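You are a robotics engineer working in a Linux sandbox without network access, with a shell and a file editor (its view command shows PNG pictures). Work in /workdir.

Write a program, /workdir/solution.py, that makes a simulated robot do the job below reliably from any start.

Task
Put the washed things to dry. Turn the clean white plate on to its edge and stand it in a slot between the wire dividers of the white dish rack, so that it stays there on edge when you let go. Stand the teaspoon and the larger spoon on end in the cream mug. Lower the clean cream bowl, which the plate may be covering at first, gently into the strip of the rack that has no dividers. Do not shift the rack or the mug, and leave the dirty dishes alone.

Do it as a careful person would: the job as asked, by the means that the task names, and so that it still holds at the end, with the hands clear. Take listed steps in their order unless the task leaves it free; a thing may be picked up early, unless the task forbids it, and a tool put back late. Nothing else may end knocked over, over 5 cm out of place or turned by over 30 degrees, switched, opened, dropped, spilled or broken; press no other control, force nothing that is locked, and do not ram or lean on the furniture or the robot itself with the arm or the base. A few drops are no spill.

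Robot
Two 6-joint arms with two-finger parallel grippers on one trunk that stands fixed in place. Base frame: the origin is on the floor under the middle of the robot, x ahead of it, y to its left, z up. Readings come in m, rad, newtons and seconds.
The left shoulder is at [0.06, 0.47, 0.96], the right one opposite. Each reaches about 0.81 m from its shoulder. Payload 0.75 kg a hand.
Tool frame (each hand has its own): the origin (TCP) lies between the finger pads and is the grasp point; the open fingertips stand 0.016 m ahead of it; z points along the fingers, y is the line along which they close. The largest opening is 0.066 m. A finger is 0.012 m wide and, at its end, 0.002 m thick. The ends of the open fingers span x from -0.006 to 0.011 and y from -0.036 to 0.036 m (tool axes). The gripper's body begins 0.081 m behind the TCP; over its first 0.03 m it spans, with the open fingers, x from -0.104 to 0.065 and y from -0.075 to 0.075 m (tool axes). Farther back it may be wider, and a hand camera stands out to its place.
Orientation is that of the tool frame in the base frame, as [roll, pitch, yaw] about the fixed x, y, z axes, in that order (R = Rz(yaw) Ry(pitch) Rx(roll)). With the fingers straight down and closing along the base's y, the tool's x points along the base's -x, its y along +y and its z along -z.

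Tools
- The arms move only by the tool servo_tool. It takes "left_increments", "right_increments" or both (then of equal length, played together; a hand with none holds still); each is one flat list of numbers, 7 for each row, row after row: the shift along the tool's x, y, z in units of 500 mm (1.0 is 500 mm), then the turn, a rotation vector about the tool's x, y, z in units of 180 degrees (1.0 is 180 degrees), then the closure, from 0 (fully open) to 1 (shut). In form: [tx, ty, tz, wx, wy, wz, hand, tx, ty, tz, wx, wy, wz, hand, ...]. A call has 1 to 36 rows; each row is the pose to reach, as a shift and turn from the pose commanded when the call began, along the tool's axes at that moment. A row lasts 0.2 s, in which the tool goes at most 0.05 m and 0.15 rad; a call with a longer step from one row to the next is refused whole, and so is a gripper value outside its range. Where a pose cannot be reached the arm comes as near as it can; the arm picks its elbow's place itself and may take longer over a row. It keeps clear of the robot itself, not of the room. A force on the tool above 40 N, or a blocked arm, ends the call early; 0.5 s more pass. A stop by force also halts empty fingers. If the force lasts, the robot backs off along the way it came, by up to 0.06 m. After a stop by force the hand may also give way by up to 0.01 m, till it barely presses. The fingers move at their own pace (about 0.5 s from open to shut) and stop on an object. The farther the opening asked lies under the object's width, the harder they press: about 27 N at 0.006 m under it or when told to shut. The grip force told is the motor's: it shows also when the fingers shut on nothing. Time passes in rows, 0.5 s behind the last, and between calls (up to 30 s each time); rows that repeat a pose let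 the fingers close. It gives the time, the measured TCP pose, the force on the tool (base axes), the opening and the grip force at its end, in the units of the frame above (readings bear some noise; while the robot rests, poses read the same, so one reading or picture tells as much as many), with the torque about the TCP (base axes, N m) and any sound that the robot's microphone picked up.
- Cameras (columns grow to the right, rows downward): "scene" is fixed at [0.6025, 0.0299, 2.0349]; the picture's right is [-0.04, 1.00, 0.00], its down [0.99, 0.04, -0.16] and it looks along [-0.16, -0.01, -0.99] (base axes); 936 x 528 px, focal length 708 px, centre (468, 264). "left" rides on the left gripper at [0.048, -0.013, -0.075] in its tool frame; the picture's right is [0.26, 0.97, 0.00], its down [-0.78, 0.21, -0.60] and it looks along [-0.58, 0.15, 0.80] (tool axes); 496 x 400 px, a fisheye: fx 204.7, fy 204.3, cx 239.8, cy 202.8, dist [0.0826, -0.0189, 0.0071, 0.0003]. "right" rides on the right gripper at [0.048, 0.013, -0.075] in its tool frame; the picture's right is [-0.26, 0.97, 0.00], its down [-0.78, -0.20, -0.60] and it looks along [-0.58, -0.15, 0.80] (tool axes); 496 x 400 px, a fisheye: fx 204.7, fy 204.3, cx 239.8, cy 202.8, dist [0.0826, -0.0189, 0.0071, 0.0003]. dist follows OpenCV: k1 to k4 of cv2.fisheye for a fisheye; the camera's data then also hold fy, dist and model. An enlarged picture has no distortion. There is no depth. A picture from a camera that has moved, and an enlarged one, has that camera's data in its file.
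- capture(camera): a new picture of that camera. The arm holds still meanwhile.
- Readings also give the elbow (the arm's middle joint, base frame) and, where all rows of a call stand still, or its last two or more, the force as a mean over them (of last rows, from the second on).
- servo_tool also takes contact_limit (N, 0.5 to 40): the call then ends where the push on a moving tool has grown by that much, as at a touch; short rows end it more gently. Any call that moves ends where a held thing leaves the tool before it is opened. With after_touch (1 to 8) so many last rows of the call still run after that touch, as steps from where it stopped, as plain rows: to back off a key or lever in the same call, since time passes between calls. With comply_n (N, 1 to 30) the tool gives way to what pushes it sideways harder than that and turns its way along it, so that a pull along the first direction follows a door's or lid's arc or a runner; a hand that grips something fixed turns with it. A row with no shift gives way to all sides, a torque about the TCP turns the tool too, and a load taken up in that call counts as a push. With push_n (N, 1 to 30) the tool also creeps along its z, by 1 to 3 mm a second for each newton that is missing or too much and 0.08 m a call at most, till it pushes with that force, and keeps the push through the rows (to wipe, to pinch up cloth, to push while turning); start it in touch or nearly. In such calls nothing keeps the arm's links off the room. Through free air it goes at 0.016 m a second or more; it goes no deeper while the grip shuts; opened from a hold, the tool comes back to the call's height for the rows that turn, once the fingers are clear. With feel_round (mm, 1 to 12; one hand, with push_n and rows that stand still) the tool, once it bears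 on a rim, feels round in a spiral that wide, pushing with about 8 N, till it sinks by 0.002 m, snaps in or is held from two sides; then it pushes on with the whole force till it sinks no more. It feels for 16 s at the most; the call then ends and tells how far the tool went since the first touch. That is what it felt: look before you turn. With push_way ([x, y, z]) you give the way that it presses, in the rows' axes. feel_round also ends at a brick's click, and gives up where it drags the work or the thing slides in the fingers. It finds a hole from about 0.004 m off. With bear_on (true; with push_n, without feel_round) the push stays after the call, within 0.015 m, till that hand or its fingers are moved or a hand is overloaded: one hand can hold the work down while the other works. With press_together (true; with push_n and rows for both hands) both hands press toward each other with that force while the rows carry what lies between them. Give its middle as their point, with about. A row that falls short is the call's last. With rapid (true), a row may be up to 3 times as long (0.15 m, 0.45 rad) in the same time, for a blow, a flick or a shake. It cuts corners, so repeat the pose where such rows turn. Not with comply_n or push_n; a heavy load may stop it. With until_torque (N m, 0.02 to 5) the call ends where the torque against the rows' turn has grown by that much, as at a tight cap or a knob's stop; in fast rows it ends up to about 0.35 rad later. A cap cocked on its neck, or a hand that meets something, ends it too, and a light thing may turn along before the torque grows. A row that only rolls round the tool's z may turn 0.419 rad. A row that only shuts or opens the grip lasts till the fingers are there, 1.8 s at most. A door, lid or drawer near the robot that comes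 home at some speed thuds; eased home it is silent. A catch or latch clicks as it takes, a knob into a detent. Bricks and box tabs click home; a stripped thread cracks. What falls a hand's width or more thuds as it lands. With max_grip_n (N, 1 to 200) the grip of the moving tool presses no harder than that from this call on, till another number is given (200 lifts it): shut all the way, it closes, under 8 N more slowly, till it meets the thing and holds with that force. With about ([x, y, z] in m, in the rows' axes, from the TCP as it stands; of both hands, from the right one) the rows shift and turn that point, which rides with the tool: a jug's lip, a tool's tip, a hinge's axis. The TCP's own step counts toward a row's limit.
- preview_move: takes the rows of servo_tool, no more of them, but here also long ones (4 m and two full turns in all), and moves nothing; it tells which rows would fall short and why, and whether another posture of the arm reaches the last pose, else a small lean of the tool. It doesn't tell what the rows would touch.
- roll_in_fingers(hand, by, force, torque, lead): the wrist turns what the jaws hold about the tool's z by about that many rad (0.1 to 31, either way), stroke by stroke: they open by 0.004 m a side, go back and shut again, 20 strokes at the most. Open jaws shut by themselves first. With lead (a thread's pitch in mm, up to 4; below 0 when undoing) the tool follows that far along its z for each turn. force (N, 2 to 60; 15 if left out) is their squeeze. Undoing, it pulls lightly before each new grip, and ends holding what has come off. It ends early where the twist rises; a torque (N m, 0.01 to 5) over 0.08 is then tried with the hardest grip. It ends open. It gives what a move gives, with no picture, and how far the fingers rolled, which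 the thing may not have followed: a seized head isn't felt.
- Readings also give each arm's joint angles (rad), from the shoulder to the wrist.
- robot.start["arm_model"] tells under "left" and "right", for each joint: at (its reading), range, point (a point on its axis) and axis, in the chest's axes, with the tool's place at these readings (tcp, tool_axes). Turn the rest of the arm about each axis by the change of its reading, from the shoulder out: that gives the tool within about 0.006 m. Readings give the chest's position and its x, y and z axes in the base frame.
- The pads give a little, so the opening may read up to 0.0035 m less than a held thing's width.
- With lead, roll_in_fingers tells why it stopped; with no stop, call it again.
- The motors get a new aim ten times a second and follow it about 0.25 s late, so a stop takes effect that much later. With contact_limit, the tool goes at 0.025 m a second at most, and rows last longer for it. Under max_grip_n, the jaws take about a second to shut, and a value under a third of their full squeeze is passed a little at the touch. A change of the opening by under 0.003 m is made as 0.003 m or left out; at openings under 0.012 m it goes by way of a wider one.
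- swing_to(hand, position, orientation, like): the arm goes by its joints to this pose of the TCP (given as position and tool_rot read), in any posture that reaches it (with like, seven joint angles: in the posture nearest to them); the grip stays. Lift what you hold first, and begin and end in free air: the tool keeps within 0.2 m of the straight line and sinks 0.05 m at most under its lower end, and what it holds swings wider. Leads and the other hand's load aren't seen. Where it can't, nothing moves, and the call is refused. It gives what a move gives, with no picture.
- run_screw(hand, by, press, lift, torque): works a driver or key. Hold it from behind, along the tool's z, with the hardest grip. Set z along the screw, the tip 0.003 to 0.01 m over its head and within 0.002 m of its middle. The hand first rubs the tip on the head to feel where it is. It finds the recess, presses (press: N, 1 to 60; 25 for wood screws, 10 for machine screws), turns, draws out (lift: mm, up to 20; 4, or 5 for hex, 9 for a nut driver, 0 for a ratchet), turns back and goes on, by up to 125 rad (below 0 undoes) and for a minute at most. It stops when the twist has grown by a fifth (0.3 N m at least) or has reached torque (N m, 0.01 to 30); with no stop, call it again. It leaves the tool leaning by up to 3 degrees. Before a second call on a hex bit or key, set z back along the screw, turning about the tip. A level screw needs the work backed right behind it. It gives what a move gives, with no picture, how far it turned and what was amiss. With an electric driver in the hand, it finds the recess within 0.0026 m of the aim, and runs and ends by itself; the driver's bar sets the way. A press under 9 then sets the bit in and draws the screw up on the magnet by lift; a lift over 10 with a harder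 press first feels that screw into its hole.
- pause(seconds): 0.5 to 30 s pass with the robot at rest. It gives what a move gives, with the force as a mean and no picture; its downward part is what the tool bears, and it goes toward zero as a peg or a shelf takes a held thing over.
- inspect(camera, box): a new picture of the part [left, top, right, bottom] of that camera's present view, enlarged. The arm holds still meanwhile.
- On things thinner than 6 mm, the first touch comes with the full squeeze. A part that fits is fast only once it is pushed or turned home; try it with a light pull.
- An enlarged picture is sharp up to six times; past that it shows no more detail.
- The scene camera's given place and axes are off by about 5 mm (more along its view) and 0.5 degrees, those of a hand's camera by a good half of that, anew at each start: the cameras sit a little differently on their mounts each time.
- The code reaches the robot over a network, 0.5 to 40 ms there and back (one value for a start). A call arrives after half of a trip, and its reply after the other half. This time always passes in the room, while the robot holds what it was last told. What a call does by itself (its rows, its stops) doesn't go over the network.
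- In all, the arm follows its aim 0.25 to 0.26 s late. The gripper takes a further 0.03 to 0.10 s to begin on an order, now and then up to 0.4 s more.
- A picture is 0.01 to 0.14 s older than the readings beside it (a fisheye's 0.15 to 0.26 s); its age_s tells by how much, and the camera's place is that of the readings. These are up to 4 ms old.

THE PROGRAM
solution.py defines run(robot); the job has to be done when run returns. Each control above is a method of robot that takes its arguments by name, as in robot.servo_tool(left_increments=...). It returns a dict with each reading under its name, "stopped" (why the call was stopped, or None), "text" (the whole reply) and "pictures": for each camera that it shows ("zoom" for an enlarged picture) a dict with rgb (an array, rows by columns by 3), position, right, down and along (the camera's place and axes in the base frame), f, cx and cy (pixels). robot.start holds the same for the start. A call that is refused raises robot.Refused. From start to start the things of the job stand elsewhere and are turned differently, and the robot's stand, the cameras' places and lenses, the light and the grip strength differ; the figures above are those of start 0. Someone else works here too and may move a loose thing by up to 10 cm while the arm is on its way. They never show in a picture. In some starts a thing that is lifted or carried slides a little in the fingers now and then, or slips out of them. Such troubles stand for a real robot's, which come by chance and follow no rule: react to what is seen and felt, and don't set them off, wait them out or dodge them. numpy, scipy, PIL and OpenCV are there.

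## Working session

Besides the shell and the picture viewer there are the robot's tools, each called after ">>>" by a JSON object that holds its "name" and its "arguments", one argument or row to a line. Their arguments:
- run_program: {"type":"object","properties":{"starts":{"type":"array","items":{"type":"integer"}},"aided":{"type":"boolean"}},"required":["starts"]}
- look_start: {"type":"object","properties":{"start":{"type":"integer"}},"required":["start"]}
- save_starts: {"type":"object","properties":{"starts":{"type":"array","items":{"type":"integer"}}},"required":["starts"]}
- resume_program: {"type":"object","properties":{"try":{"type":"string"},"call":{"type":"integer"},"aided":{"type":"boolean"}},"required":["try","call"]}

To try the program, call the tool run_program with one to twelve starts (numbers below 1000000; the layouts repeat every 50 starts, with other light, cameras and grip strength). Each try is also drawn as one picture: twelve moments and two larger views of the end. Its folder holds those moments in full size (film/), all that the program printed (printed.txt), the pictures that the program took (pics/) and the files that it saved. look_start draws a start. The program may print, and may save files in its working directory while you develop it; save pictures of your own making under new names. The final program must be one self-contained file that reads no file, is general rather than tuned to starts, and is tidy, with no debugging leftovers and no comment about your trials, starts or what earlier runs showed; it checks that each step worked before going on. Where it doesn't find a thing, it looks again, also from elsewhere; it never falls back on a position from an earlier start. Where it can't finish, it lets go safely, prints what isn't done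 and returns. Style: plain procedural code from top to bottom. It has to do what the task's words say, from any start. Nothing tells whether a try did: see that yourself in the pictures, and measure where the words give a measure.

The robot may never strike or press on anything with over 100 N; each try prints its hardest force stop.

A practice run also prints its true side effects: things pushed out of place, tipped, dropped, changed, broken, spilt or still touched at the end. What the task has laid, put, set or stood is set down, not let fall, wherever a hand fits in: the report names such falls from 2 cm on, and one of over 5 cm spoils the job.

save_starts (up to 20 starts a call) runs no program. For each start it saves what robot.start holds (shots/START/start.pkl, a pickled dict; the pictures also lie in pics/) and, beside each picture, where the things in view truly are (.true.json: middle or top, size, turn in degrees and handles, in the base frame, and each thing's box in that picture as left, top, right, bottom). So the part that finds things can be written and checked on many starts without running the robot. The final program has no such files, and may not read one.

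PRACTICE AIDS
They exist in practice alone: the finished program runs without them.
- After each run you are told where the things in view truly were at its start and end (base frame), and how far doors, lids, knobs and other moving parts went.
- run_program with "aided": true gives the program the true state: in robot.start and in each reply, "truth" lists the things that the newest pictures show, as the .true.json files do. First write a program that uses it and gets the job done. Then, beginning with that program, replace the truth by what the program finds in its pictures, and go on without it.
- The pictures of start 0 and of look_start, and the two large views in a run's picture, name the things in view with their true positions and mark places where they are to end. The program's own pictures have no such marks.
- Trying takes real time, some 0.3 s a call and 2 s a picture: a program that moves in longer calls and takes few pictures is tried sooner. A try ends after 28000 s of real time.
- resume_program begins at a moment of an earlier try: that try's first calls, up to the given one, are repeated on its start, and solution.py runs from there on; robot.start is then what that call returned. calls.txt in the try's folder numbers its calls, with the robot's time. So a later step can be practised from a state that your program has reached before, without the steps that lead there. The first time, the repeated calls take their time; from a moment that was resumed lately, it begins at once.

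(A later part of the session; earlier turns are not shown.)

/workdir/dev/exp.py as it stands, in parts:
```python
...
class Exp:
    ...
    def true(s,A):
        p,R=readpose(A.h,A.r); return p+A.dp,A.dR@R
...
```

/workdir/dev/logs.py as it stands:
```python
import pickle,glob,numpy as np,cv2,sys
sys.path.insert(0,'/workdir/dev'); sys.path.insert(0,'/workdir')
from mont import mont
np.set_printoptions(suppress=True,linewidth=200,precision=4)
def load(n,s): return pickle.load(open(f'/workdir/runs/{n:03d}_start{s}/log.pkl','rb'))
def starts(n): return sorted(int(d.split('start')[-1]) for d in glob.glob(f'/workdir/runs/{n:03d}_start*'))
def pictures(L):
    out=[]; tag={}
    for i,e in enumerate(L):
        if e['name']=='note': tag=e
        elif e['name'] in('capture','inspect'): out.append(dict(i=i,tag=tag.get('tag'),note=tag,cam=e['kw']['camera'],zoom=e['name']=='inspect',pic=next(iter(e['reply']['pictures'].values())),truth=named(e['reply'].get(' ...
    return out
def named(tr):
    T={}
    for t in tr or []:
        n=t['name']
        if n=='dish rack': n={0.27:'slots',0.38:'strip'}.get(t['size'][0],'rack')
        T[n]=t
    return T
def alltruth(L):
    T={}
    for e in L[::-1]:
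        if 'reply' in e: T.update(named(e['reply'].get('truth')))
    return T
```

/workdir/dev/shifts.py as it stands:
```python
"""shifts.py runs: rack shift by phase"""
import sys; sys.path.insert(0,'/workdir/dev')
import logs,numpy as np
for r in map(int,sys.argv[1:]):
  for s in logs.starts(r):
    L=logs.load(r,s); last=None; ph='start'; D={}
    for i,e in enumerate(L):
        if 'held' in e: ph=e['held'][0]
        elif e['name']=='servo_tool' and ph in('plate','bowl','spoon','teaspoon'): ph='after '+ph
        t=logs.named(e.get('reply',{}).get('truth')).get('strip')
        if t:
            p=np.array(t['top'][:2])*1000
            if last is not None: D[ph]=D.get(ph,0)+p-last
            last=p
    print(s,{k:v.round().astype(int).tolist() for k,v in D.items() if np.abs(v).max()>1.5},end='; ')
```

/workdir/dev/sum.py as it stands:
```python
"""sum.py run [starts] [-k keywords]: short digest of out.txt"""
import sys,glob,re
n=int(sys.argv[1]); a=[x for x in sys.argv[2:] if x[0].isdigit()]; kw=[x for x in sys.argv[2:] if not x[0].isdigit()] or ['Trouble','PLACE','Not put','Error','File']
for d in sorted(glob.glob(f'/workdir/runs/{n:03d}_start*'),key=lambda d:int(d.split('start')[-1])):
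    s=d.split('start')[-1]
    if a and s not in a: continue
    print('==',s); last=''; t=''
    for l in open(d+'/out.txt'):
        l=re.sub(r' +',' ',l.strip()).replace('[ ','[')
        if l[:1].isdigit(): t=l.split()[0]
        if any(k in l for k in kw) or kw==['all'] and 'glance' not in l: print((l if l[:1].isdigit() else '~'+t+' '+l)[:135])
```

>>> {"name": "run_program", "arguments": {
  "starts": [128,129,130,131,132,133,134,135,136,137,138,139],
  "aided": true
}}

```text
start 128: the program ran to its end; ended at 628 s after 500 calls; force stops 0; side effects: none; picture: runs/039_start128/film.png
truly, at the start (base frame, m): side plate middle [0.51, 0.38, 0.972], turned -90.0 degrees; dish rack top [0.498, 0.04, 0.924], turned -90.0 degrees; teaspoon middle [0.355, -0.403, 0.907], turned 176.0 degrees; spoon middle [0.359, -0.345, 0.909], turned -180.0 degrees; dish rack top [0.367, 0.0, 0.924], turned -90.0 degrees; spray bottle trigger middle [0.414, 0.661, 1.125], turned to -0.0 degrees (shut 0.0, open 20.0); spray bottle middle [0.45, 0.655, 1.035], turned -10.0 degrees; mug middle [0.53, -0.318, 0.947], turned -90.0 degrees; dishwasher program dial middle [0.313, -0.413, 0.782], turned to 0.0 degrees (shut 0.0, open 240.0); kitchen scale tare button middle [0.349, 0.765, 0.919], slid to -0.0 (shut 0.0, open 0.002); dish cloth middle [0.44, -0.747, 0.904], its own corners [[0.303, -0.63, 0.903], [0.317, -0.881, 0.904], [0.576, -0.867, 0.905], [0.559, -0.611, 0.903]], 100% lying open; kitchen scale middle [0.435, 0.82, 0.909], turned -90.0 degrees
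truly, at the end (base frame, m): side plate middle [0.502, 0.145, 1.02], turned -7.0 degrees; dish rack top [0.498, 0.038, 0.924], turned -90.0 degrees; teaspoon middle [0.524, -0.275, 0.972], turned -135.0 degrees; drying mug top [0.53, -0.3, 0.907], turned -90.0 degrees; spoon middle [0.562, -0.308, 0.987], turned 165.0 degrees; cereal bowl middle [0.373, -0.029, 0.958], turned 179.0 degrees; dish rack top [0.367, -0.002, 0.924], turned -90.0 degrees; mug middle [0.53, -0.318, 0.947], turned -90.0 degrees; spray bottle middle [0.45, 0.655, 1.035], turned -10.0 degrees; front ring knob middle [0.663, -0.359, 0.913], turned to 0.0 degrees (shut 0.0, open 270.0); dishwasher program dial middle [0.313, -0.413, 0.782], turned to 0.0 degrees (shut 0.0, open 240.0)
truly, parts that move: spray bottle trigger turns from 0 (shut) to 20 (open) degrees: -0 at the start, -0 to -0 on the way, -0 at the end; dishwasher program dial turns from 0 (shut) to 240 (open) degrees: 0 at the start, 0 to 0 on the way, 0 at the end; kitchen scale tare button slides from 0 (shut) to 2 (open) mm: -0 at the start, -0 to -0 on the way, -0 at the end; back ring knob turns from 0 (shut) to 270 (open) degrees: 0 at the start, 0 to 0 on the way, 0 at the end; front ring knob turns from 0 (shut) to 270 (open) degrees: 0 at the start, 0 to 0 on the way, 0 at the end; top drawer slides from 0 (shut) to 475 (open) mm: 0 at the start, 0 to 0 on the way, 0 at the end; second drawer slides from 0 (shut) to 475 (open) mm: 0 at the start, 0 to 0 on the way, 0 at the end; kettle switch turns from 0 (shut) to 14 (open) degrees: 0 at the start, 0 to 0 on the way, 0 at the end

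start 129: the program ran to its end; ended at 624 s after 498 calls; force stops 0; side effects: none; picture: runs/039_start129/film.png
truly, at the start (base frame, m): side plate middle [0.56, 0.38, 0.972], turned -90.0 degrees; dish rack top [0.548, 0.04, 0.924], turned -90.0 degrees; teaspoon middle [0.47, -0.32, 0.907], turned -180.0 degrees; spoon middle [0.409, -0.345, 0.909], turned -180.0 degrees; cereal bowl middle [0.56, 0.38, 0.934], turned -90.0 degrees; dish rack top [0.417, 0.0, 0.924], turned -90.0 degrees; spray bottle trigger middle [0.464, 0.661, 1.125], turned to -0.0 degrees (shut 0.0, open 20.0); spray bottle middle [0.5, 0.655, 1.035], turned -10.0 degrees; kitchen scale tare button middle [0.399, 0.765, 0.919], slid to -0.0 (shut 0.0, open 0.002); mug middle [0.592, -0.424, 0.947], turned -161.0 degrees; dishwasher program dial middle [0.363, -0.413, 0.782], turned to 0.0 degrees (shut 0.0, open 240.0); dishwasher power button middle [0.372, -0.355, 0.776], slid to -0.0 (shut 0.0, open 0.002); kitchen scale middle [0.485, 0.82, 0.909], turned -90.0 degrees; dish cloth middle [0.49, -0.747, 0.904], its own corners [[0.353, -0.63, 0.903], [0.367, -0.881, 0.904], [0.626, -0.867, 0.905], [0.609, -0.611, 0.903]], 100% lying open
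truly, at the end (base frame, m): side plate middle [0.55, 0.146, 1.02], turned -8.0 degrees; dish rack top [0.548, 0.039, 0.924], turned -90.0 degrees; teaspoon middle [0.622, -0.435, 0.971], turned 120.0 degrees; drying mug top [0.609, -0.418, 0.907], turned -161.0 degrees; spoon middle [0.636, -0.416, 0.983], turned 177.0 degrees; cereal bowl middle [0.423, -0.032, 0.958], turned -177.0 degrees; dish rack top [0.417, -0.001, 0.924], turned -90.0 degrees; spray bottle trigger middle [0.464, 0.661, 1.125], turned to -0.0 degrees (shut 0.0, open 20.0); mug middle [0.592, -0.424, 0.947], turned -161.0 degrees; spray bottle middle [0.5, 0.655, 1.035], turned -10.0 degrees; front ring knob middle [0.713, -0.359, 0.913], turned to 0.0 degrees (shut 0.0, open 270.0); cooker hood low fan button middle [0.704, -0.428, 1.562], slid to -0.0 (shut 0.0, open 0.002); cooker hood light button middle [0.704, -0.378, 1.562], slid to -0.0 (shut 0.0, open 0.002); cooker hood high fan button middle [0.704, -0.463, 1.562], slid to -0.0 (shut 0.0, open 0.002); dishwasher program dial middle [0.363, -0.413, 0.782], turned to 0.0 degrees (shut 0.0, open 240.0)
truly, parts that move: spray bottle trigger turns from 0 (shut) to 20 (open) degrees: -0 at the start, -0 to -0 on the way, -0 at the end; kitchen scale tare button slides from 0 (shut) to 2 (open) mm: -0 at the start, -0 to -0 on the way, -0 at the end; dishwasher program dial turns from 0 (shut) to 240 (open) degrees: 0 at the start, 0 to 0 on the way, 0 at the end; dishwasher power button slides from 0 (shut) to 2 (open) mm: -0 at the start, -0 to -0 on the way, -0 at the end; top drawer slides from 0 (shut) to 475 (open) mm: 0 at the start, 0 to 0 on the way, 0 at the end; back ring knob turns from 0 (shut) to 270 (open) degrees: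 0 at the start, 0 to 0 on the way, 0 at the end; front ring knob turns from 0 (shut) to 270 (open) degrees: 0 at the start, 0 to 0 on the way, 0 at the end; cooker hood low fan button slides from 0 (shut) to 2 (open) mm: -0 at the start, -0 to -0 on the way, -0 at the end

start 130: the program ran to its end; ended at 750 s after 602 calls; force stops 0; side effects: none; picture: runs/039_start130/film.png
truly, at the start (base frame, m): side plate middle [0.51, 0.33, 0.972], turned -90.0 degrees; dish rack top [0.498, -0.01, 0.924], turned -90.0 degrees; teaspoon middle [0.463, -0.325, 0.907], turned -162.0 degrees; drying mug top [0.533, -0.448, 0.907], turned -74.0 degrees; spoon middle [0.359, -0.395, 0.909], turned -180.0 degrees; dish rack top [0.367, -0.05, 0.924], turned -90.0 degrees; spray bottle middle [0.45, 0.605, 1.035], turned -10.0 degrees; mug middle [0.538, -0.465, 0.947], turned -74.0 degrees; kitchen scale tare button middle [0.349, 0.715, 0.919], slid to -0.0 (shut 0.0, open 0.002); dishwasher program dial middle [0.313, -0.463, 0.782], turned to 0.0 degrees (shut 0.0, open 240.0); kitchen scale middle [0.435, 0.77, 0.909], turned -90.0 degrees; dish cloth middle [0.44, -0.797, 0.904], its own corners [[0.303, -0.68, 0.903], [0.317, -0.931, 0.904], [0.576, -0.917, 0.905], [0.559, -0.661, 0.903]], 100% lying open; front ring knob middle [0.663, -0.409, 0.913], turned to 0.0 degrees (shut 0.0, open 270.0)
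truly, at the end (base frame, m): side plate middle [0.503, 0.094, 1.02], turned -8.0 degrees; dish rack top [0.498, -0.013, 0.924], turned -90.0 degrees; teaspoon middle [0.546, -0.465, 0.969], turned 159.0 degrees; drying mug top [0.533, -0.448, 0.907], turned -74.0 degrees; spoon middle [0.56, -0.448, 0.984], turned 161.0 degrees; cereal bowl middle [0.372, -0.053, 0.958], turned -170.0 degrees; dish rack top [0.367, -0.053, 0.924], turned -90.0 degrees; spray bottle trigger middle [0.414, 0.611, 1.125], turned to -0.0 degrees (shut 0.0, open 20.0); mug middle [0.538, -0.465, 0.947], turned -74.0 degrees; spray bottle middle [0.45, 0.605, 1.035], turned -10.0 degrees; front ring knob middle [0.663, -0.409, 0.913], turned to 0.0 degrees (shut 0.0, open 270.0)
truly, parts that move: kitchen scale tare button slides from 0 (shut) to 2 (open) mm: -0 at the start, -0 to -0 on the way, -0 at the end; dishwasher program dial turns from 0 (shut) to 240 (open) degrees: 0 at the start, 0 to 0 on the way, 0 at the end; front ring knob turns from 0 (shut) to 270 (open) degrees: 0 at the start, 0 to 0 on the way, 0 at the end; spray bottle trigger turns from 0 (shut) to 20 (open) degrees: -0 at the start, -0 to -0 on the way, -0 at the end; top drawer slides from 0 (shut) to 475 (open) mm: 0 at the start, 0 to 0 on the way, 0 at the end; second drawer slides from 0 (shut) to 475 (open) mm: 0 at the start, 0 to 0 on the way, 0 at the end; kettle switch turns from 0 (shut) to 14 (open) degrees: 0 at the start, 0 to 0 on the way, 0 at the end; back ring knob turns from 0 (shut) to 270 (open) degrees: 0 at the start, 0 to 0 on the way, 0 at the end

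start 131: the program ran to its end; ended at 729 s after 549 calls; force stops 0; side effects: none; picture: runs/039_start131/film.png
truly, at the start (base frame, m): side plate middle [0.46, 0.43, 0.972], turned -90.0 degrees; dish rack top [0.448, 0.09, 0.924], turned -90.0 degrees; teaspoon middle [0.37, -0.27, 0.907], turned -180.0 degrees; drying mug top [0.513, -0.288, 0.907], turned -108.0 degrees; spoon middle [0.309, -0.295, 0.909], turned -180.0 degrees; dish rack top [0.317, 0.05, 0.924], turned -90.0 degrees; dish rack middle [0.4, 0.05, 0.963], turned -90.0 degrees; mug middle [0.507, -0.305, 0.947], turned -108.0 degrees; dish cloth middle [0.39, -0.697, 0.904], its own corners [[0.253, -0.58, 0.903], [0.267, -0.831, 0.904], [0.526, -0.817, 0.905], [0.509, -0.561, 0.903]], 100% lying open; front ring knob middle [0.613, -0.309, 0.913], turned to 0.0 degrees (shut 0.0, open 270.0)
truly, at the end (base frame, m): side plate middle [0.441, 0.166, 1.021], turned -7.0 degrees; dish rack top [0.448, 0.088, 0.924], turned -90.0 degrees; teaspoon middle [0.535, -0.3, 0.974], turned 179.0 degrees; drying mug top [0.513, -0.288, 0.907], turned -108.0 degrees; spoon middle [0.488, -0.261, 0.991], turned -59.0 degrees; cereal bowl middle [0.323, -0.075, 0.958], turned 79.0 degrees; dish rack top [0.317, 0.049, 0.924], turned -90.0 degrees; spray bottle middle [0.4, 0.705, 1.035], turned -10.0 degrees; mug middle [0.507, -0.305, 0.947], turned -108.0 degrees; front ring knob middle [0.613, -0.309, 0.913], turned to 0.0 degrees (shut 0.0, open 270.0); dishwasher program dial middle [0.263, -0.363, 0.782], turned to 0.0 degrees (shut 0.0, open 240.0)
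truly, parts that move: front ring knob turns from 0 (shut) to 270 (open) degrees: 0 at the start, 0 to 0 on the way, 0 at the end; dishwasher program dial turns from 0 (shut) to 240 (open) degrees: 0 at the start, 0 to 0 on the way, 0 at the end; spray bottle trigger turns from 0 (shut) to 20 (open) degrees: -0 at the start, -0 to -0 on the way, -0 at the end; back ring knob turns from 0 (shut) to 270 (open) degrees: 0 at the start, 0 to 0 on the way, 0 at the end; kitchen scale tare button slides from 0 (shut) to 2 (open) mm: -0 at the start, -0 to -0 on the way, -0 at the end; top drawer slides from 0 (shut) to 475 (open) mm: 0 at the start, 0 to 0 on the way, 0 at the end; second drawer slides from 0 (shut) to 475 (open) mm: 0 at the start, 0 to 0 on the way, 0 at the end; kettle switch turns from 0 (shut) to 14 (open) degrees: 0 at the start, 0 to 0 on the way, 0 at the end

start 132: the program ran to its end; ended at 588 s after 480 calls; force stops 0; side effects: none; picture: runs/039_start132/film.png
truly, at the start (base frame, m): side plate middle [0.46, 0.33, 0.972], turned -90.0 degrees; dish rack top [0.448, -0.01, 0.924], turned -90.0 degrees; teaspoon middle [0.345, -0.452, 0.907], turned 2.0 degrees; spoon middle [0.309, -0.395, 0.909], turned -180.0 degrees; cereal bowl middle [0.46, 0.33, 0.934], turned -90.0 degrees; dish rack top [0.317, -0.05, 0.924], turned -90.0 degrees; spray bottle trigger middle [0.364, 0.611, 1.125], turned to -0.0 degrees (shut 0.0, open 20.0); spray bottle middle [0.4, 0.605, 1.035], turned -10.0 degrees; mug middle [0.509, -0.347, 0.947], turned -102.0 degrees; kitchen scale tare button middle [0.299, 0.715, 0.919], slid to -0.0 (shut 0.0, open 0.002); kitchen scale middle [0.385, 0.77, 0.909], turned -90.0 degrees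; front ring knob middle [0.613, -0.409, 0.913], turned to 0.0 degrees (shut 0.0, open 270.0); kettle switch middle [0.596, 0.668, 0.938], turned to 0.0 degrees (shut 0.0, open 14.0); dish cloth middle [0.39, -0.797, 0.904], its own corners [[0.253, -0.68, 0.903], [0.267, -0.931, 0.904], [0.526, -0.917, 0.905], [0.509, -0.661, 0.903]], 100% lying open; back ring knob middle [0.613, -0.289, 0.913], turned to 0.0 degrees (shut 0.0, open 270.0)
truly, at the end (base frame, m): side plate middle [0.443, 0.097, 1.021], turned -10.0 degrees; dish rack top [0.448, -0.01, 0.924], turned -90.0 degrees; teaspoon middle [0.5, -0.302, 0.974], turned -116.0 degrees; spoon middle [0.546, -0.332, 0.988], turned 163.0 degrees; cereal bowl middle [0.323, -0.077, 0.958], turned -174.0 degrees; dish rack top [0.317, -0.05, 0.924], turned -90.0 degrees; spray bottle trigger middle [0.364, 0.611, 1.125], turned to -0.0 degrees (shut 0.0, open 20.0); spray bottle middle [0.4, 0.605, 1.035], turned -10.0 degrees; mug middle [0.509, -0.345, 0.947], turned -101.0 degrees; front ring knob middle [0.613, -0.409, 0.913], turned to 0.0 degrees (shut 0.0, open 270.0); cooker hood low fan button middle [0.604, -0.479, 1.562], slid to -0.0 (shut 0.0, open 0.002); dishwasher program dial middle [0.263, -0.463, 0.782], turned to 0.0 degrees (shut 0.0, open 240.0); cooker hood high fan button middle [0.604, -0.514, 1.562], slid to -0.0 (shut 0.0, open 0.002); cooker hood light button middle [0.604, -0.429, 1.562], slid to -0.0 (shut 0.0, open 0.002)
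truly, parts that move: spray bottle trigger turns from 0 (shut) to 20 (open) degrees: -0 at the start, -0 to -0 on the way, -0 at the end; kitchen scale tare button slides from 0 (shut) to 2 (open) mm: -0 at the start, -0 to -0 on the way, -0 at the end; front ring knob turns from 0 (shut) to 270 (open) degrees: 0 at the start, 0 to 0 on the way, 0 at the end; kettle switch turns from 0 (shut) to 14 (open) degrees: 0 at the start, 0 to 0 on the way, 0 at the end; back ring knob turns from 0 (shut) to 270 (open) degrees: 0 at the start, 0 to 0 on the way, 0 at the end; dishwasher program dial turns from 0 (shut) to 240 (open) degrees: 0 at the start, 0 to 0 on the way, 0 at the end; cooker hood light button slides from 0 (shut) to 2 (open) mm: -0 at the start, -0 to -0 on the way, -0 at the end; cooker hood low fan button slides from 0 (shut) to 2 (open) mm: -0 at the start, -0 to -0 on the way, -0 at the end

start 133: the program ran to its end; ended at 741 s after 595 calls; force stops 0; side effects: none; picture: runs/039_start133/film.png
truly, at the start (base frame, m): side plate middle [0.46, 0.33, 0.972], turned -90.0 degrees; dish rack top [0.448, -0.01, 0.924], turned -90.0 degrees; teaspoon middle [0.352, -0.321, 0.907], turned 175.0 degrees; spoon middle [0.309, -0.395, 0.909], turned -180.0 degrees; cereal bowl middle [0.46, 0.33, 0.934], turned -90.0 degrees; dish rack top [0.317, -0.05, 0.924], turned -90.0 degrees; spray bottle trigger middle [0.364, 0.611, 1.125], turned to -0.0 degrees (shut 0.0, open 20.0); spray bottle middle [0.4, 0.605, 1.035], turned -10.0 degrees; mug middle [0.493, -0.345, 0.947], turned -112.0 degrees; kitchen scale tare button middle [0.299, 0.715, 0.919], slid to -0.0 (shut 0.0, open 0.002); dishwasher program dial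 middle [0.263, -0.463, 0.782], turned to 0.0 degrees (shut 0.0, open 240.0); kitchen scale middle [0.385, 0.77, 0.909], turned -90.0 degrees; front ring knob middle [0.613, -0.409, 0.913], turned to 0.0 degrees (shut 0.0, open 270.0); kettle switch middle [0.596, 0.668, 0.938], turned to 0.0 degrees (shut 0.0, open 14.0); dish cloth middle [0.39, -0.797, 0.904], its own corners [[0.253, -0.68, 0.903], [0.267, -0.931, 0.904], [0.526, -0.917, 0.905], [0.509, -0.661, 0.903]], 100% lying open; back ring knob middle [0.613, -0.289, 0.913], turned to 0.0 degrees (shut 0.0, open 270.0)
truly, at the end (base frame, m): side plate middle [0.451, 0.091, 1.02], turned -8.0 degrees; dish rack top [0.448, -0.016, 0.924], turned -90.0 degrees; teaspoon middle [0.501, -0.308, 0.97], turned -82.0 degrees; drying mug top [0.5, -0.328, 0.907], turned -112.0 degrees; spoon middle [0.477, -0.311, 0.984], turned -54.0 degrees; cereal bowl middle [0.322, -0.079, 0.958], turned -145.0 degrees; dish rack top [0.316, -0.055, 0.924], turned -90.0 degrees; spray bottle middle [0.4, 0.605, 1.035], turned -10.0 degrees; mug middle [0.493, -0.345, 0.947], turned -112.0 degrees; cooker hood low fan button middle [0.604, -0.479, 1.562], slid to -0.0 (shut 0.0, open 0.002); front ring knob middle [0.613, -0.409, 0.913], turned to 0.0 degrees (shut 0.0, open 270.0); cooker hood high fan button middle [0.604, -0.514, 1.562], slid to -0.0 (shut 0.0, open 0.002); cooker hood light button middle [0.604, -0.429, 1.562], slid to -0.0 (shut 0.0, open 0.002)
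truly, parts that move: spray bottle trigger turns from 0 (shut) to 20 (open) degrees: -0 at the start, -0 to -0 on the way, -0 at the end; kitchen scale tare button slides from 0 (shut) to 2 (open) mm: -0 at the start, -0 to -0 on the way, -0 at the end; dishwasher program dial turns from 0 (shut) to 240 (open) degrees: 0 at the start, 0 to 0 on the way, 0 at the end; front ring knob turns from 0 (shut) to 270 (open) degrees: 0 at the start, 0 to 0 on the way, 0 at the end; kettle switch turns from 0 (shut) to 14 (open) degrees: 0 at the start, 0 to 0 on the way, 0 at the end; back ring knob turns from 0 (shut) to 270 (open) degrees: 0 at the start, 0 to 0 on the way, 0 at the end; cooker hood light button slides from 0 (shut) to 2 (open) mm: -0 at the start, -0 to -0 on the way, -0 at the end; cooker hood low fan button slides from 0 (shut) to 2 (open) mm: -0 at the start, -0 to -0 on the way, -0 at the end

start 134: the program ran to its end; ended at 887 s after 714 calls; force stops 0; side effects: none; picture: runs/039_start134/film.png
truly, at the start (base frame, m): side plate middle [0.46, 0.38, 0.972], turned -90.0 degrees; dish rack top [0.448, 0.04, 0.924], turned -90.0 degrees; teaspoon middle [0.319, -0.427, 0.907], turned -152.0 degrees; spoon middle [0.309, -0.345, 0.909], turned -180.0 degrees; dish rack top [0.317, 0.0, 0.924], turned -90.0 degrees; spray bottle middle [0.4, 0.655, 1.035], turned -10.0 degrees; mug middle [0.477, -0.355, 0.947], turned 115.0 degrees; kitchen scale tare button middle [0.299, 0.765, 0.919], slid to -0.0 (shut 0.0, open 0.002); dishwasher program dial middle [0.263, -0.413, 0.782], turned to 0.0 degrees (shut 0.0, open 240.0); dish cloth middle [0.39, -0.747, 0.904], its own corners [[0.253, -0.63, 0.903], [0.267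, -0.881, 0.904], [0.526, -0.867, 0.905], [0.509, -0.611, 0.903]], 100% lying open; front ring knob middle [0.613, -0.359, 0.913], turned to 0.0 degrees (shut 0.0, open 270.0); kitchen scale middle [0.385, 0.82, 0.909], turned -90.0 degrees; kettle switch middle [0.596, 0.718, 0.938], turned to 0.0 degrees (shut 0.0, open 14.0)
truly, at the end (base frame, m): side plate middle [0.452, 0.116, 1.02], turned -7.0 degrees; dish rack top [0.448, 0.038, 0.924], turned -90.0 degrees; teaspoon middle [0.489, -0.356, 0.972], turned -84.0 degrees; spoon middle [0.513, -0.364, 0.983], turned -131.0 degrees; cereal bowl middle [0.323, -0.063, 0.958], turned -178.0 degrees; dish rack top [0.317, -0.001, 0.924], turned -90.0 degrees; mug middle [0.482, -0.365, 0.947], turned 123.0 degrees; spray bottle middle [0.4, 0.655, 1.035], turned -10.0 degrees; front ring knob middle [0.613, -0.359, 0.913], turned to 0.0 degrees (shut 0.0, open 270.0); dishwasher program dial middle [0.263, -0.413, 0.782], turned to 0.0 degrees (shut 0.0, open 240.0)
truly, parts that move: kitchen scale tare button slides from 0 (shut) to 2 (open) mm: -0 at the start, -0 to -0 on the way, -0 at the end; dishwasher program dial turns from 0 (shut) to 240 (open) degrees: 0 at the start, 0 to 0 on the way, 0 at the end; front ring knob turns from 0 (shut) to 270 (open) degrees: 0 at the start, 0 to 0 on the way, 0 at the end; kettle switch turns from 0 (shut) to 14 (open) degrees: 0 at the start, 0 to 0 on the way, 0 at the end; dishwasher power button slides from 0 (shut) to 2 (open) mm: -0 at the start, -0 to -0 on the way, -0 at the end; back ring knob turns from 0 (shut) to 270 (open) degrees: 0 at the start, 0 to 0 on the way, 0 at the end; spray bottle trigger turns from 0 (shut) to 20 (open) degrees: -0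 at the start, -0 to -0 on the way, -0 at the end; top drawer slides from 0 (shut) to 475 (open) mm: 0 at the start, 0 to 0 on the way, 0 at the end

start 135: the program ran to its end; ended at 905 s after 652 calls; force stops 0; side effects: none; picture: runs/039_start135/film.png
truly, at the start (base frame, m): side plate middle [0.46, 0.33, 0.972], turned -90.0 degrees; dish rack top [0.356, -0.053, 0.924], turned 94.0 degrees; teaspoon middle [0.343, -0.482, 0.907], turned -40.0 degrees; drying mug top [0.48, -0.35, 0.907], turned -90.0 degrees; spoon middle [0.309, -0.395, 0.909], turned -180.0 degrees; cereal bowl middle [0.46, 0.33, 0.934], turned -90.0 degrees; dish rack top [0.484, -0.004, 0.924], turned 94.0 degrees; spray bottle trigger middle [0.364, 0.611, 1.125], turned to -0.0 degrees (shut 0.0, open 20.0); spray bottle middle [0.4, 0.605, 1.035], turned -10.0 degrees; mug middle [0.48, -0.368, 0.947], turned -90.0 degrees; kitchen scale tare button middle [0.299, 0.715, 0.919], slid to -0.0 (shut 0.0, open 0.002); dishwasher program dial middle [0.263, -0.463, 0.782], turned to 0.0 degrees (shut 0.0, open 240.0); dishwasher power button middle [0.272, -0.405, 0.776], slid to -0.0 (shut 0.0, open 0.002); kitchen scale middle [0.385, 0.77, 0.909], turned -90.0 degrees; front ring knob middle [0.613, -0.409, 0.913], turned to 0.0 degrees (shut 0.0, open 270.0); kettle switch middle [0.596, 0.668, 0.938], turned to 0.0 degrees (shut 0.0, open 14.0)
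truly, at the end (base frame, m): side plate middle [0.358, -0.049, 1.023], turned 4.0 degrees; dish rack top [0.359, -0.052, 0.924], turned 93.0 degrees; teaspoon middle [0.477, -0.328, 0.97], turned -26.0 degrees; spoon middle [0.485, -0.377, 0.984], turned 112.0 degrees; cereal bowl middle [0.473, 0.12, 0.958], turned -108.0 degrees; dish rack top [0.488, -0.005, 0.924], turned 93.0 degrees; spray bottle trigger middle [0.364, 0.611, 1.125], turned to -0.0 degrees (shut 0.0, open 20.0); spray bottle middle [0.4, 0.605, 1.035], turned -10.0 degrees; mug middle [0.48, -0.367, 0.947], turned -91.0 degrees; dishwasher program dial middle [0.263, -0.463, 0.782], turned to 0.0 degrees (shut 0.0, open 240.0); back ring knob middle [0.613, -0.289, 0.913], turned to 0.0 degrees (shut 0.0, open 270.0)
truly, parts that move: spray bottle trigger turns from 0 (shut) to 20 (open) degrees: -0 at the start, -0 to -0 on the way, -0 at the end; kitchen scale tare button slides from 0 (shut) to 2 (open) mm: -0 at the start, -0 to -0 on the way, -0 at the end; dishwasher program dial turns from 0 (shut) to 240 (open) degrees: 0 at the start, 0 to 0 on the way, 0 at the end; dishwasher power button slides from 0 (shut) to 2 (open) mm: -0 at the start, -0 to -0 on the way, -0 at the end; front ring knob turns from 0 (shut) to 270 (open) degrees: 0 at the start, 0 to 0 on the way, 0 at the end; kettle switch turns from 0 (shut) to 14 (open) degrees: 0 at the start, 0 to 0 on the way, 0 at the end; back ring knob turns from 0 (shut) to 270 (open) degrees: 0 at the start, 0 to 0 on the way, 0 at the end; top drawer slides from 0 (shut) to 475 (open) mm: 0 at the start, 0 to 0 on the way, 0 at the end

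start 136: the program ran to its end; ended at 882 s after 726 calls; force stops 0; side effects: none; picture: runs/039_start136/film.png
truly, at the start (base frame, m): side plate middle [0.46, 0.33, 0.972], turned -90.0 degrees; dish rack top [0.448, -0.01, 0.924], turned -90.0 degrees; teaspoon middle [0.356, -0.329, 0.907], turned -15.0 degrees; drying mug top [0.48, -0.35, 0.907], turned -90.0 degrees; spoon middle [0.309, -0.395, 0.909], turned -180.0 degrees; dish rack top [0.317, -0.05, 0.924], turned -90.0 degrees; spray bottle trigger middle [0.364, 0.611, 1.125], turned to -0.0 degrees (shut 0.0, open 20.0); spray bottle middle [0.4, 0.605, 1.035], turned -10.0 degrees; mug middle [0.48, -0.368, 0.947], turned -90.0 degrees; kitchen scale tare button middle [0.299, 0.715, 0.919], slid to -0.0 (shut 0.0, open 0.002); kitchen scale middle [0.385, 0.77, 0.909], turned -90.0 degrees; front ring knob middle [0.613, -0.409, 0.913], turned to 0.0 degrees (shut 0.0, open 270.0); kettle switch middle [0.596, 0.668, 0.938], turned to 0.0 degrees (shut 0.0, open 14.0); dish cloth middle [0.39, -0.797, 0.904], its own corners [[0.253, -0.68, 0.903], [0.267, -0.931, 0.904], [0.526, -0.917, 0.905], [0.509, -0.661, 0.903]], 100% lying open
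truly, at the end (base frame, m): side plate middle [0.443, 0.097, 1.02], turned -8.0 degrees; dish rack top [0.448, -0.01, 0.924], turned -90.0 degrees; teaspoon middle [0.461, -0.351, 0.966], turned -43.0 degrees; drying mug top [0.48, -0.35, 0.907], turned -90.0 degrees; spoon middle [0.452, -0.335, 0.996], turned -16.0 degrees; cereal bowl middle [0.323, -0.079, 0.958], turned -171.0 degrees; dish rack top [0.317, -0.05, 0.924], turned -90.0 degrees; spray bottle middle [0.4, 0.605, 1.035], turned -10.0 degrees; mug middle [0.48, -0.368, 0.947], turned -90.0 degrees; front ring knob middle [0.613, -0.409, 0.913], turned to 0.0 degrees (shut 0.0, open 270.0)
truly, parts that move: spray bottle trigger turns from 0 (shut) to 20 (open) degrees: -0 at the start, -0 to -0 on the way, -0 at the end; kitchen scale tare button slides from 0 (shut) to 2 (open) mm: -0 at the start, -0 to -0 on the way, -0 at the end; front ring knob turns from 0 (shut) to 270 (open) degrees: 0 at the start, 0 to 0 on the way, 0 at the end; kettle switch turns from 0 (shut) to 14 (open) degrees: 0 at the start, 0 to 0 on the way, 0 at the end; dishwasher program dial turns from 0 (shut) to 240 (open) degrees: 0 at the start, 0 to 0 on the way, 0 at the end; back ring knob turns from 0 (shut) to 270 (open) degrees: 0 at the start, 0 to 0 on the way, 0 at the end; top drawer slides from 0 (shut) to 475 (open) mm: 0 at the start, 0 to 0 on the way, 0 at the end; second drawer slides from 0 (shut) to 475 (open) mm: 0 at the start, 0 to 0 on the way, 0 at the end

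start 137: the program ran to its end; ended at 659 s after 508 calls; force stops 0; side effects: none; picture: runs/039_start137/film.png
truly, at the start (base frame, m): side plate middle [0.46, 0.38, 0.972], turned -90.0 degrees; dish rack top [0.433, 0.077, 0.924], turned -90.0 degrees; teaspoon middle [0.334, -0.276, 0.907], turned -10.0 degrees; drying mug top [0.503, -0.365, 0.907], turned -126.0 degrees; spoon middle [0.309, -0.345, 0.909], turned -180.0 degrees; dish rack top [0.302, 0.036, 0.924], turned -90.0 degrees; mug middle [0.493, -0.38, 0.947], turned -126.0 degrees; dish rack middle [0.385, 0.037, 0.963], turned -90.0 degrees; dish cloth middle [0.39, -0.747, 0.904], its own corners [[0.253, -0.63, 0.903], [0.267, -0.881, 0.904], [0.526, -0.867, 0.905], [0.509, -0.611, 0.903]], 100% lying open; front ring knob middle [0.613, -0.359, 0.913], turned to 0.0 degrees (shut 0.0, open 270.0)
truly, at the end (base frame, m): side plate middle [0.361, 0.159, 1.014], turned -17.0 degrees; dish rack top [0.43, 0.078, 0.925], turned -90.0 degrees; teaspoon middle [0.511, -0.336, 0.976], turned -124.0 degrees; drying mug top [0.503, -0.365, 0.907], turned -126.0 degrees; spoon middle [0.51, -0.398, 0.989], turned 102.0 degrees; cereal bowl middle [0.305, -0.083, 0.959], turned -143.0 degrees; dish rack top [0.3, 0.037, 0.919], turned -90.0 degrees; spray bottle trigger middle [0.364, 0.661, 1.125], turned to -0.0 degrees (shut 0.0, open 20.0); spray bottle middle [0.4, 0.655, 1.035], turned -10.0 degrees; mug middle [0.493, -0.379, 0.947], turned -126.0 degrees; kitchen scale tare button middle [0.299, 0.765, 0.919], slid to -0.0 (shut 0.0, open 0.002); front ring knob middle [0.613, -0.359, 0.913], turned to 0.0 degrees (shut 0.0, open 270.0)
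truly, parts that move: front ring knob turns from 0 (shut) to 270 (open) degrees: 0 at the start, 0 to 0 on the way, 0 at the end; spray bottle trigger turns from 0 (shut) to 20 (open) degrees: -0 at the start, -0 to -0 on the way, -0 at the end; kitchen scale tare button slides from 0 (shut) to 2 (open) mm: -0 at the start, -0 to -0 on the way, -0 at the end; back ring knob turns from 0 (shut) to 270 (open) degrees: 0 at the start, 0 to 0 on the way, 0 at the end; top drawer slides from 0 (shut) to 475 (open) mm: 0 at the start, 0 to 0 on the way, 0 at the end; kettle switch turns from 0 (shut) to 14 (open) degrees: 0 at the start, 0 to 0 on the way, 0 at the end; second drawer slides from 0 (shut) to 475 (open) mm: 0 at the start, 0 to 0 on the way, 0 at the end; dishwasher program dial turns from 0 (shut) to 240 (open) degrees: 0 at the start, 0 to 0 on the way, 0 at the end

start 138: the program ran to its end; ended at 668 s after 519 calls; force stops 0; side effects: none; picture: runs/039_start138/film.png
truly, at the start (base frame, m): side plate middle [0.46, 0.43, 0.972], turned -90.0 degrees; dish rack top [0.448, 0.09, 0.924], turned -90.0 degrees; teaspoon middle [0.337, -0.395, 0.907], turned 25.0 degrees; drying mug top [0.504, -0.238, 0.907], turned -73.0 degrees; spoon middle [0.309, -0.295, 0.909], turned -180.0 degrees; cereal bowl middle [0.46, 0.43, 0.934], turned -90.0 degrees; dish rack top [0.317, 0.05, 0.924], turned -90.0 degrees; dish rack middle [0.4, 0.05, 0.963], turned -90.0 degrees; dish cloth middle [0.39, -0.697, 0.904], its own corners [[0.253, -0.58, 0.903], [0.267, -0.831, 0.904], [0.526, -0.817, 0.905], [0.509, -0.561, 0.903]], 100% lying open; mug middle [0.509, -0.255, 0.947], turned -73.0 degrees; dishwasher program dial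 middle [0.263, -0.363, 0.782], turned to 0.0 degrees (shut 0.0, open 240.0); dishwasher power button middle [0.272, -0.305, 0.776], slid to -0.0 (shut 0.0, open 0.002); front ring knob middle [0.613, -0.309, 0.913], turned to 0.0 degrees (shut 0.0, open 270.0)
truly, at the end (base frame, m): side plate middle [0.449, 0.166, 1.02], turned -7.0 degrees; dish rack top [0.448, 0.089, 0.924], turned -90.0 degrees; teaspoon middle [0.499, -0.217, 0.971], turned -87.0 degrees; drying mug top [0.504, -0.238, 0.907], turned -73.0 degrees; spoon middle [0.482, -0.222, 0.983], turned -41.0 degrees; cereal bowl middle [0.323, -0.073, 0.958], turned 78.0 degrees; dish rack top [0.317, 0.049, 0.924], turned -90.0 degrees; spray bottle trigger middle [0.364, 0.711, 1.125], turned to -0.0 degrees (shut 0.0, open 20.0); spray bottle middle [0.4, 0.705, 1.035], turned -10.0 degrees; mug middle [0.509, -0.255, 0.947], turned -73.0 degrees; front ring knob middle [0.613, -0.309, 0.913], turned to 0.0 degrees (shut 0.0, open 270.0); dishwasher program dial middle [0.263, -0.363, 0.782], turned to 0.0 degrees (shut 0.0, open 240.0)
truly, parts that move: dishwasher program dial turns from 0 (shut) to 240 (open) degrees: 0 at the start, 0 to 0 on the way, 0 at the end; dishwasher power button slides from 0 (shut) to 2 (open) mm: -0 at the start, -0 to -0 on the way, -0 at the end; front ring knob turns from 0 (shut) to 270 (open) degrees: 0 at the start, 0 to 0 on the way, 0 at the end; spray bottle trigger turns from 0 (shut) to 20 (open) degrees: -0 at the start, -0 to -0 on the way, -0 at the end; back ring knob turns from 0 (shut) to 270 (open) degrees: 0 at the start, 0 to 0 on the way, 0 at the end; cooker hood low fan button slides from 0 (shut) to 2 (open) mm: -0 at the start, -0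 to -0 on the way, -0 at the end; cooker hood high fan button slides from 0 (shut) to 2 (open) mm: -0 at the start, -0 to -0 on the way, -0 at the end; kitchen scale tare button slides from 0 (shut) to 2 (open) mm: -0 at the start, -0 to -0 on the way, -0 at the end

start 139: the program ran to its end; ended at 683 s after 562 calls; force stops 0; side effects: none; picture: runs/039_start139/film.png
truly, at the start (base frame, m): side plate middle [0.51, 0.38, 0.972], turned -90.0 degrees; dish rack top [0.498, 0.04, 0.924], turned -90.0 degrees; teaspoon middle [0.473, -0.283, 0.907], turned -176.0 degrees; drying mug top [0.549, -0.401, 0.907], turned 170.0 degrees; spoon middle [0.359, -0.345, 0.909], turned -180.0 degrees; dish rack top [0.367, 0.0, 0.924], turned -90.0 degrees; spray bottle trigger middle [0.414, 0.661, 1.125], turned to -0.0 degrees (shut 0.0, open 20.0); spray bottle middle [0.45, 0.655, 1.035], turned -10.0 degrees; mug middle [0.531, -0.398, 0.947], turned 170.0 degrees; dishwasher program dial middle [0.313, -0.413, 0.782], turned to 0.0 degrees (shut 0.0, open 240.0); kitchen scale tare button middle [0.349, 0.765, 0.919], slid to -0.0 (shut 0.0, open 0.002); dish cloth middle [0.44, -0.747, 0.904], its own corners [[0.303, -0.63, 0.903], [0.317, -0.881, 0.904], [0.576, -0.867, 0.905], [0.559, -0.611, 0.903]], 100% lying open; kitchen scale middle [0.435, 0.82, 0.909], turned -90.0 degrees
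truly, at the end (base frame, m): side plate middle [0.493, 0.146, 1.021], turned -7.0 degrees; dish rack top [0.498, 0.039, 0.924], turned -90.0 degrees; teaspoon middle [0.555, -0.376, 0.973], turned -91.0 degrees; drying mug top [0.549, -0.401, 0.907], turned 170.0 degrees; spoon middle [0.576, -0.404, 0.983], turned -178.0 degrees; cereal bowl middle [0.373, -0.031, 0.958], turned 164.0 degrees; dish rack top [0.367, -0.001, 0.924], turned -90.0 degrees; spray bottle trigger middle [0.414, 0.661, 1.125], turned to -0.0 degrees (shut 0.0, open 20.0); mug middle [0.531, -0.398, 0.947], turned 170.0 degrees; spray bottle middle [0.45, 0.655, 1.035], turned -10.0 degrees; front ring knob middle [0.663, -0.359, 0.913], turned to 0.0 degrees (shut 0.0, open 270.0); dishwasher program dial middle [0.313, -0.413, 0.782], turned to 0.0 degrees (shut 0.0, open 240.0)
truly, parts that move: spray bottle trigger turns from 0 (shut) to 20 (open) degrees: -0 at the start, -0 to -0 on the way, -0 at the end; dishwasher program dial turns from 0 (shut) to 240 (open) degrees: 0 at the start, 0 to 0 on the way, 0 at the end; kitchen scale tare button slides from 0 (shut) to 2 (open) mm: -0 at the start, -0 to -0 on the way, -0 at the end; back ring knob turns from 0 (shut) to 270 (open) degrees: 0 at the start, 0 to 0 on the way, 0 at the end; front ring knob turns from 0 (shut) to 270 (open) degrees: 0 at the start, 0 to 0 on the way, 0 at the end; top drawer slides from 0 (shut) to 475 (open) mm: 0 at the start, 0 to 0 on the way, 0 at the end; second drawer slides from 0 (shut) to 475 (open) mm: 0 at the start, 0 to 0 on the way, 0 at the end; kettle switch turns from 0 (shut) to 14 (open) degrees: 0 at the start, 0 to 0 on the way, 0 at the end
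```

```bash
cd /workdir; python3 dev/sum.py 039 134,137 2>&1 | cut -c1-220 | head -80; python3 dev/shifts.py 039 2>&1 | cut -c1-200 | head -40
```

```text
128 {'after plate': [0, -2]}; 129 {}; 130 {'after plate': [0, -3]}; 131 {}; 132 {}; 133 {'bowl': [-1, -4]}; 134 {}; 135 {'bowl': [4, -1]}; 136 {}; 137 {}; 138 {}; 139 {}; 
```

View /workdir/runs/039_start137/film.png

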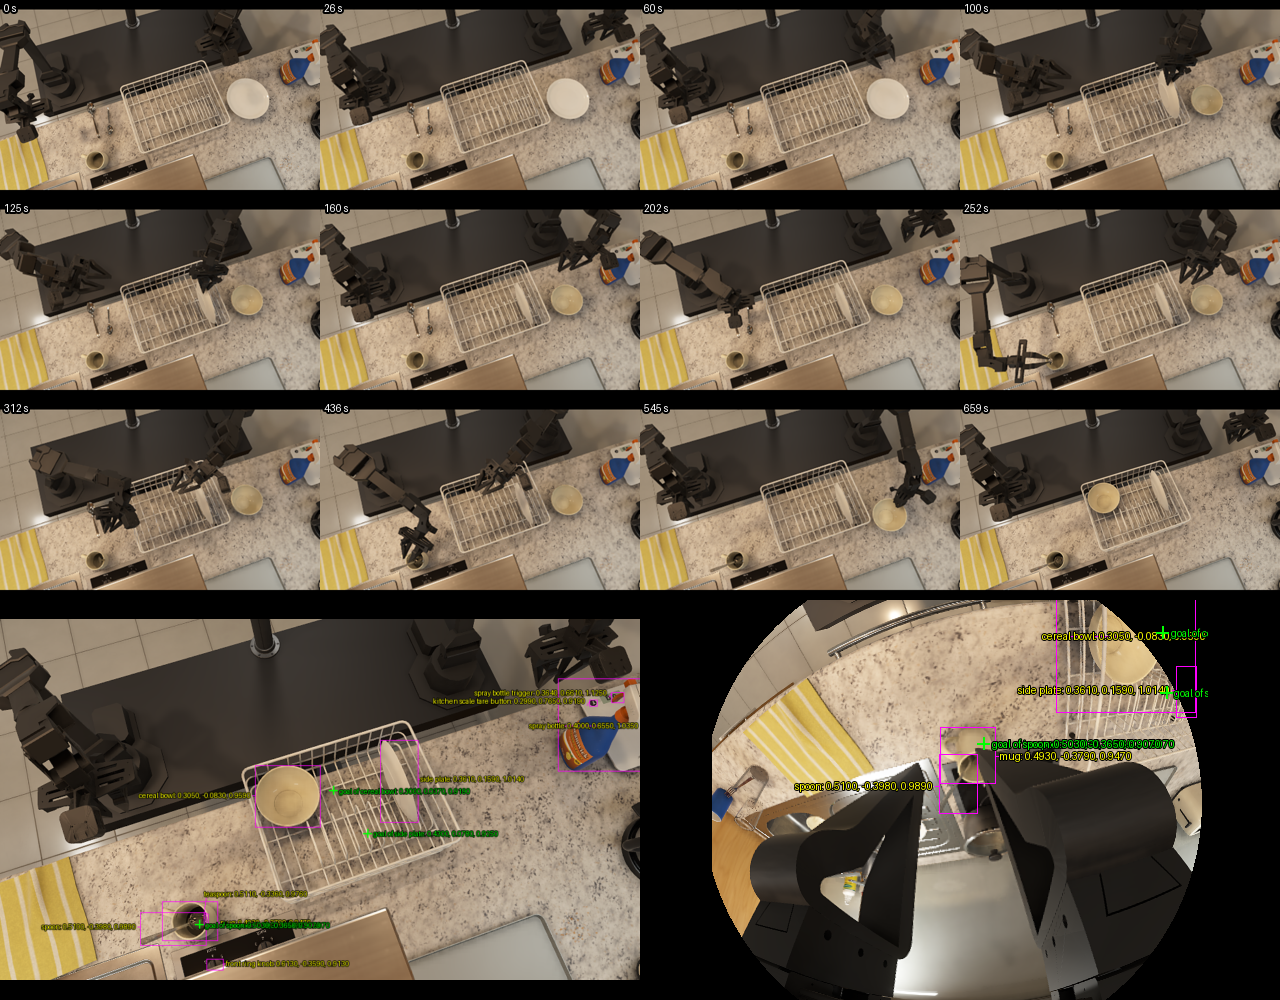

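```bash
cd /workdir; python3 - <<'E'
import json,glob
f=sorted(glob.glob('shots/*/pics/*scene*.true.json')+glob.glob('shots/*/*scene*.true.json'))[0]
for t in json.load(open(f)):
    if 'rack' in str(t.get('name')) or 'mug' in str(t.get('name')): print(t)
E
cat dev/track.py; cat dev/sum.py; tail -5 runs/039_start137/out.txt
```

```text
"""track.py run start name side i j: width, true pose of a thing where it changes"""
import sys; sys.path.insert(0,'/workdir/dev')
from t_hand import *
r,s,name,side,i,j=sys.argv[1:7]; L=load(int(r),int(s)); last=None; step=float(sys.argv[7]) if len(sys.argv)>7 else .03
for k in range(int(i),int(j)):
    e=L[k]
    if e['name']!='servo_tool': continue
    R=e['reply']; t=named(R.get('truth')).get(name.replace('_',' '))
    if not t: continue
    w=R[side+'_gripper_width']; c=np.array(t['centre']); key=(w,c,t.get('tilt',0))
    T=np.eye(4); T[:3,3]=R[side+'_position']; T[:3,:3]=Rotation.from_euler('xyz',R[side+'_tool_rot']).as_matrix()
    if last is None or abs(w-last[0])>.0008 or length(c-last[1])>step or abs(key[2]-last[2])>8 or R['stopped']:
        print(k,'w%4.1f'%(w*1e3),'tcp',(T[:3,3]*1e3).round().astype(int),'true',(c*1e3).round().astype(int),'yaw',t['yaw'],'tilt',t.get('tilt'),'inhand',(carry(np.linalg.inv(T),c[None])[0]*1e3).round().astype(int),'STOP' if R['stopped'] else ''); last=key
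"""sum.py run [starts] [-k keywords]: short digest of out.txt"""
import sys,glob,re
n=int(sys.argv[1]); a=[x for x in sys.argv[2:] if x[0].isdigit()]; kw=[x for x in sys.argv[2:] if not x[0].isdigit()] or ['Trouble','PLACE','Not put','Error','File']
for d in sorted(glob.glob(f'/workdir/runs/{n:03d}_start*'),key=lambda d:int(d.split('start')[-1])):
    s=d.split('start')[-1]
    if a and s not in a: continue
    print('==',s); last=''; t=''
    for l in open(d+'/out.txt'):
        l=re.sub(r' +',' ',l.strip()).replace('[ ','[')
        if l[:1].isdigit(): t=l.split()[0]
        if any(k in l for k in kw) or kw==['all'] and 'glance' not in l: print((l if l[:1].isdigit() else '~'+t+' '+l)[:135])
575   glance l watch 0.47 8mm 2.2deg
579   glance r watch 0.42 8mm 1.1deg
583 IN PLACE bowl 0.58 err [-3  6 -5] true [0.305, -0.083, 0.959] 5
All four things are put to dry.
cpu 84 calls 588Traceback (most recent call last):
  File "<stdin>", line 4, in <module>
AttributeError: 'str' object has no attribute 'get'
```

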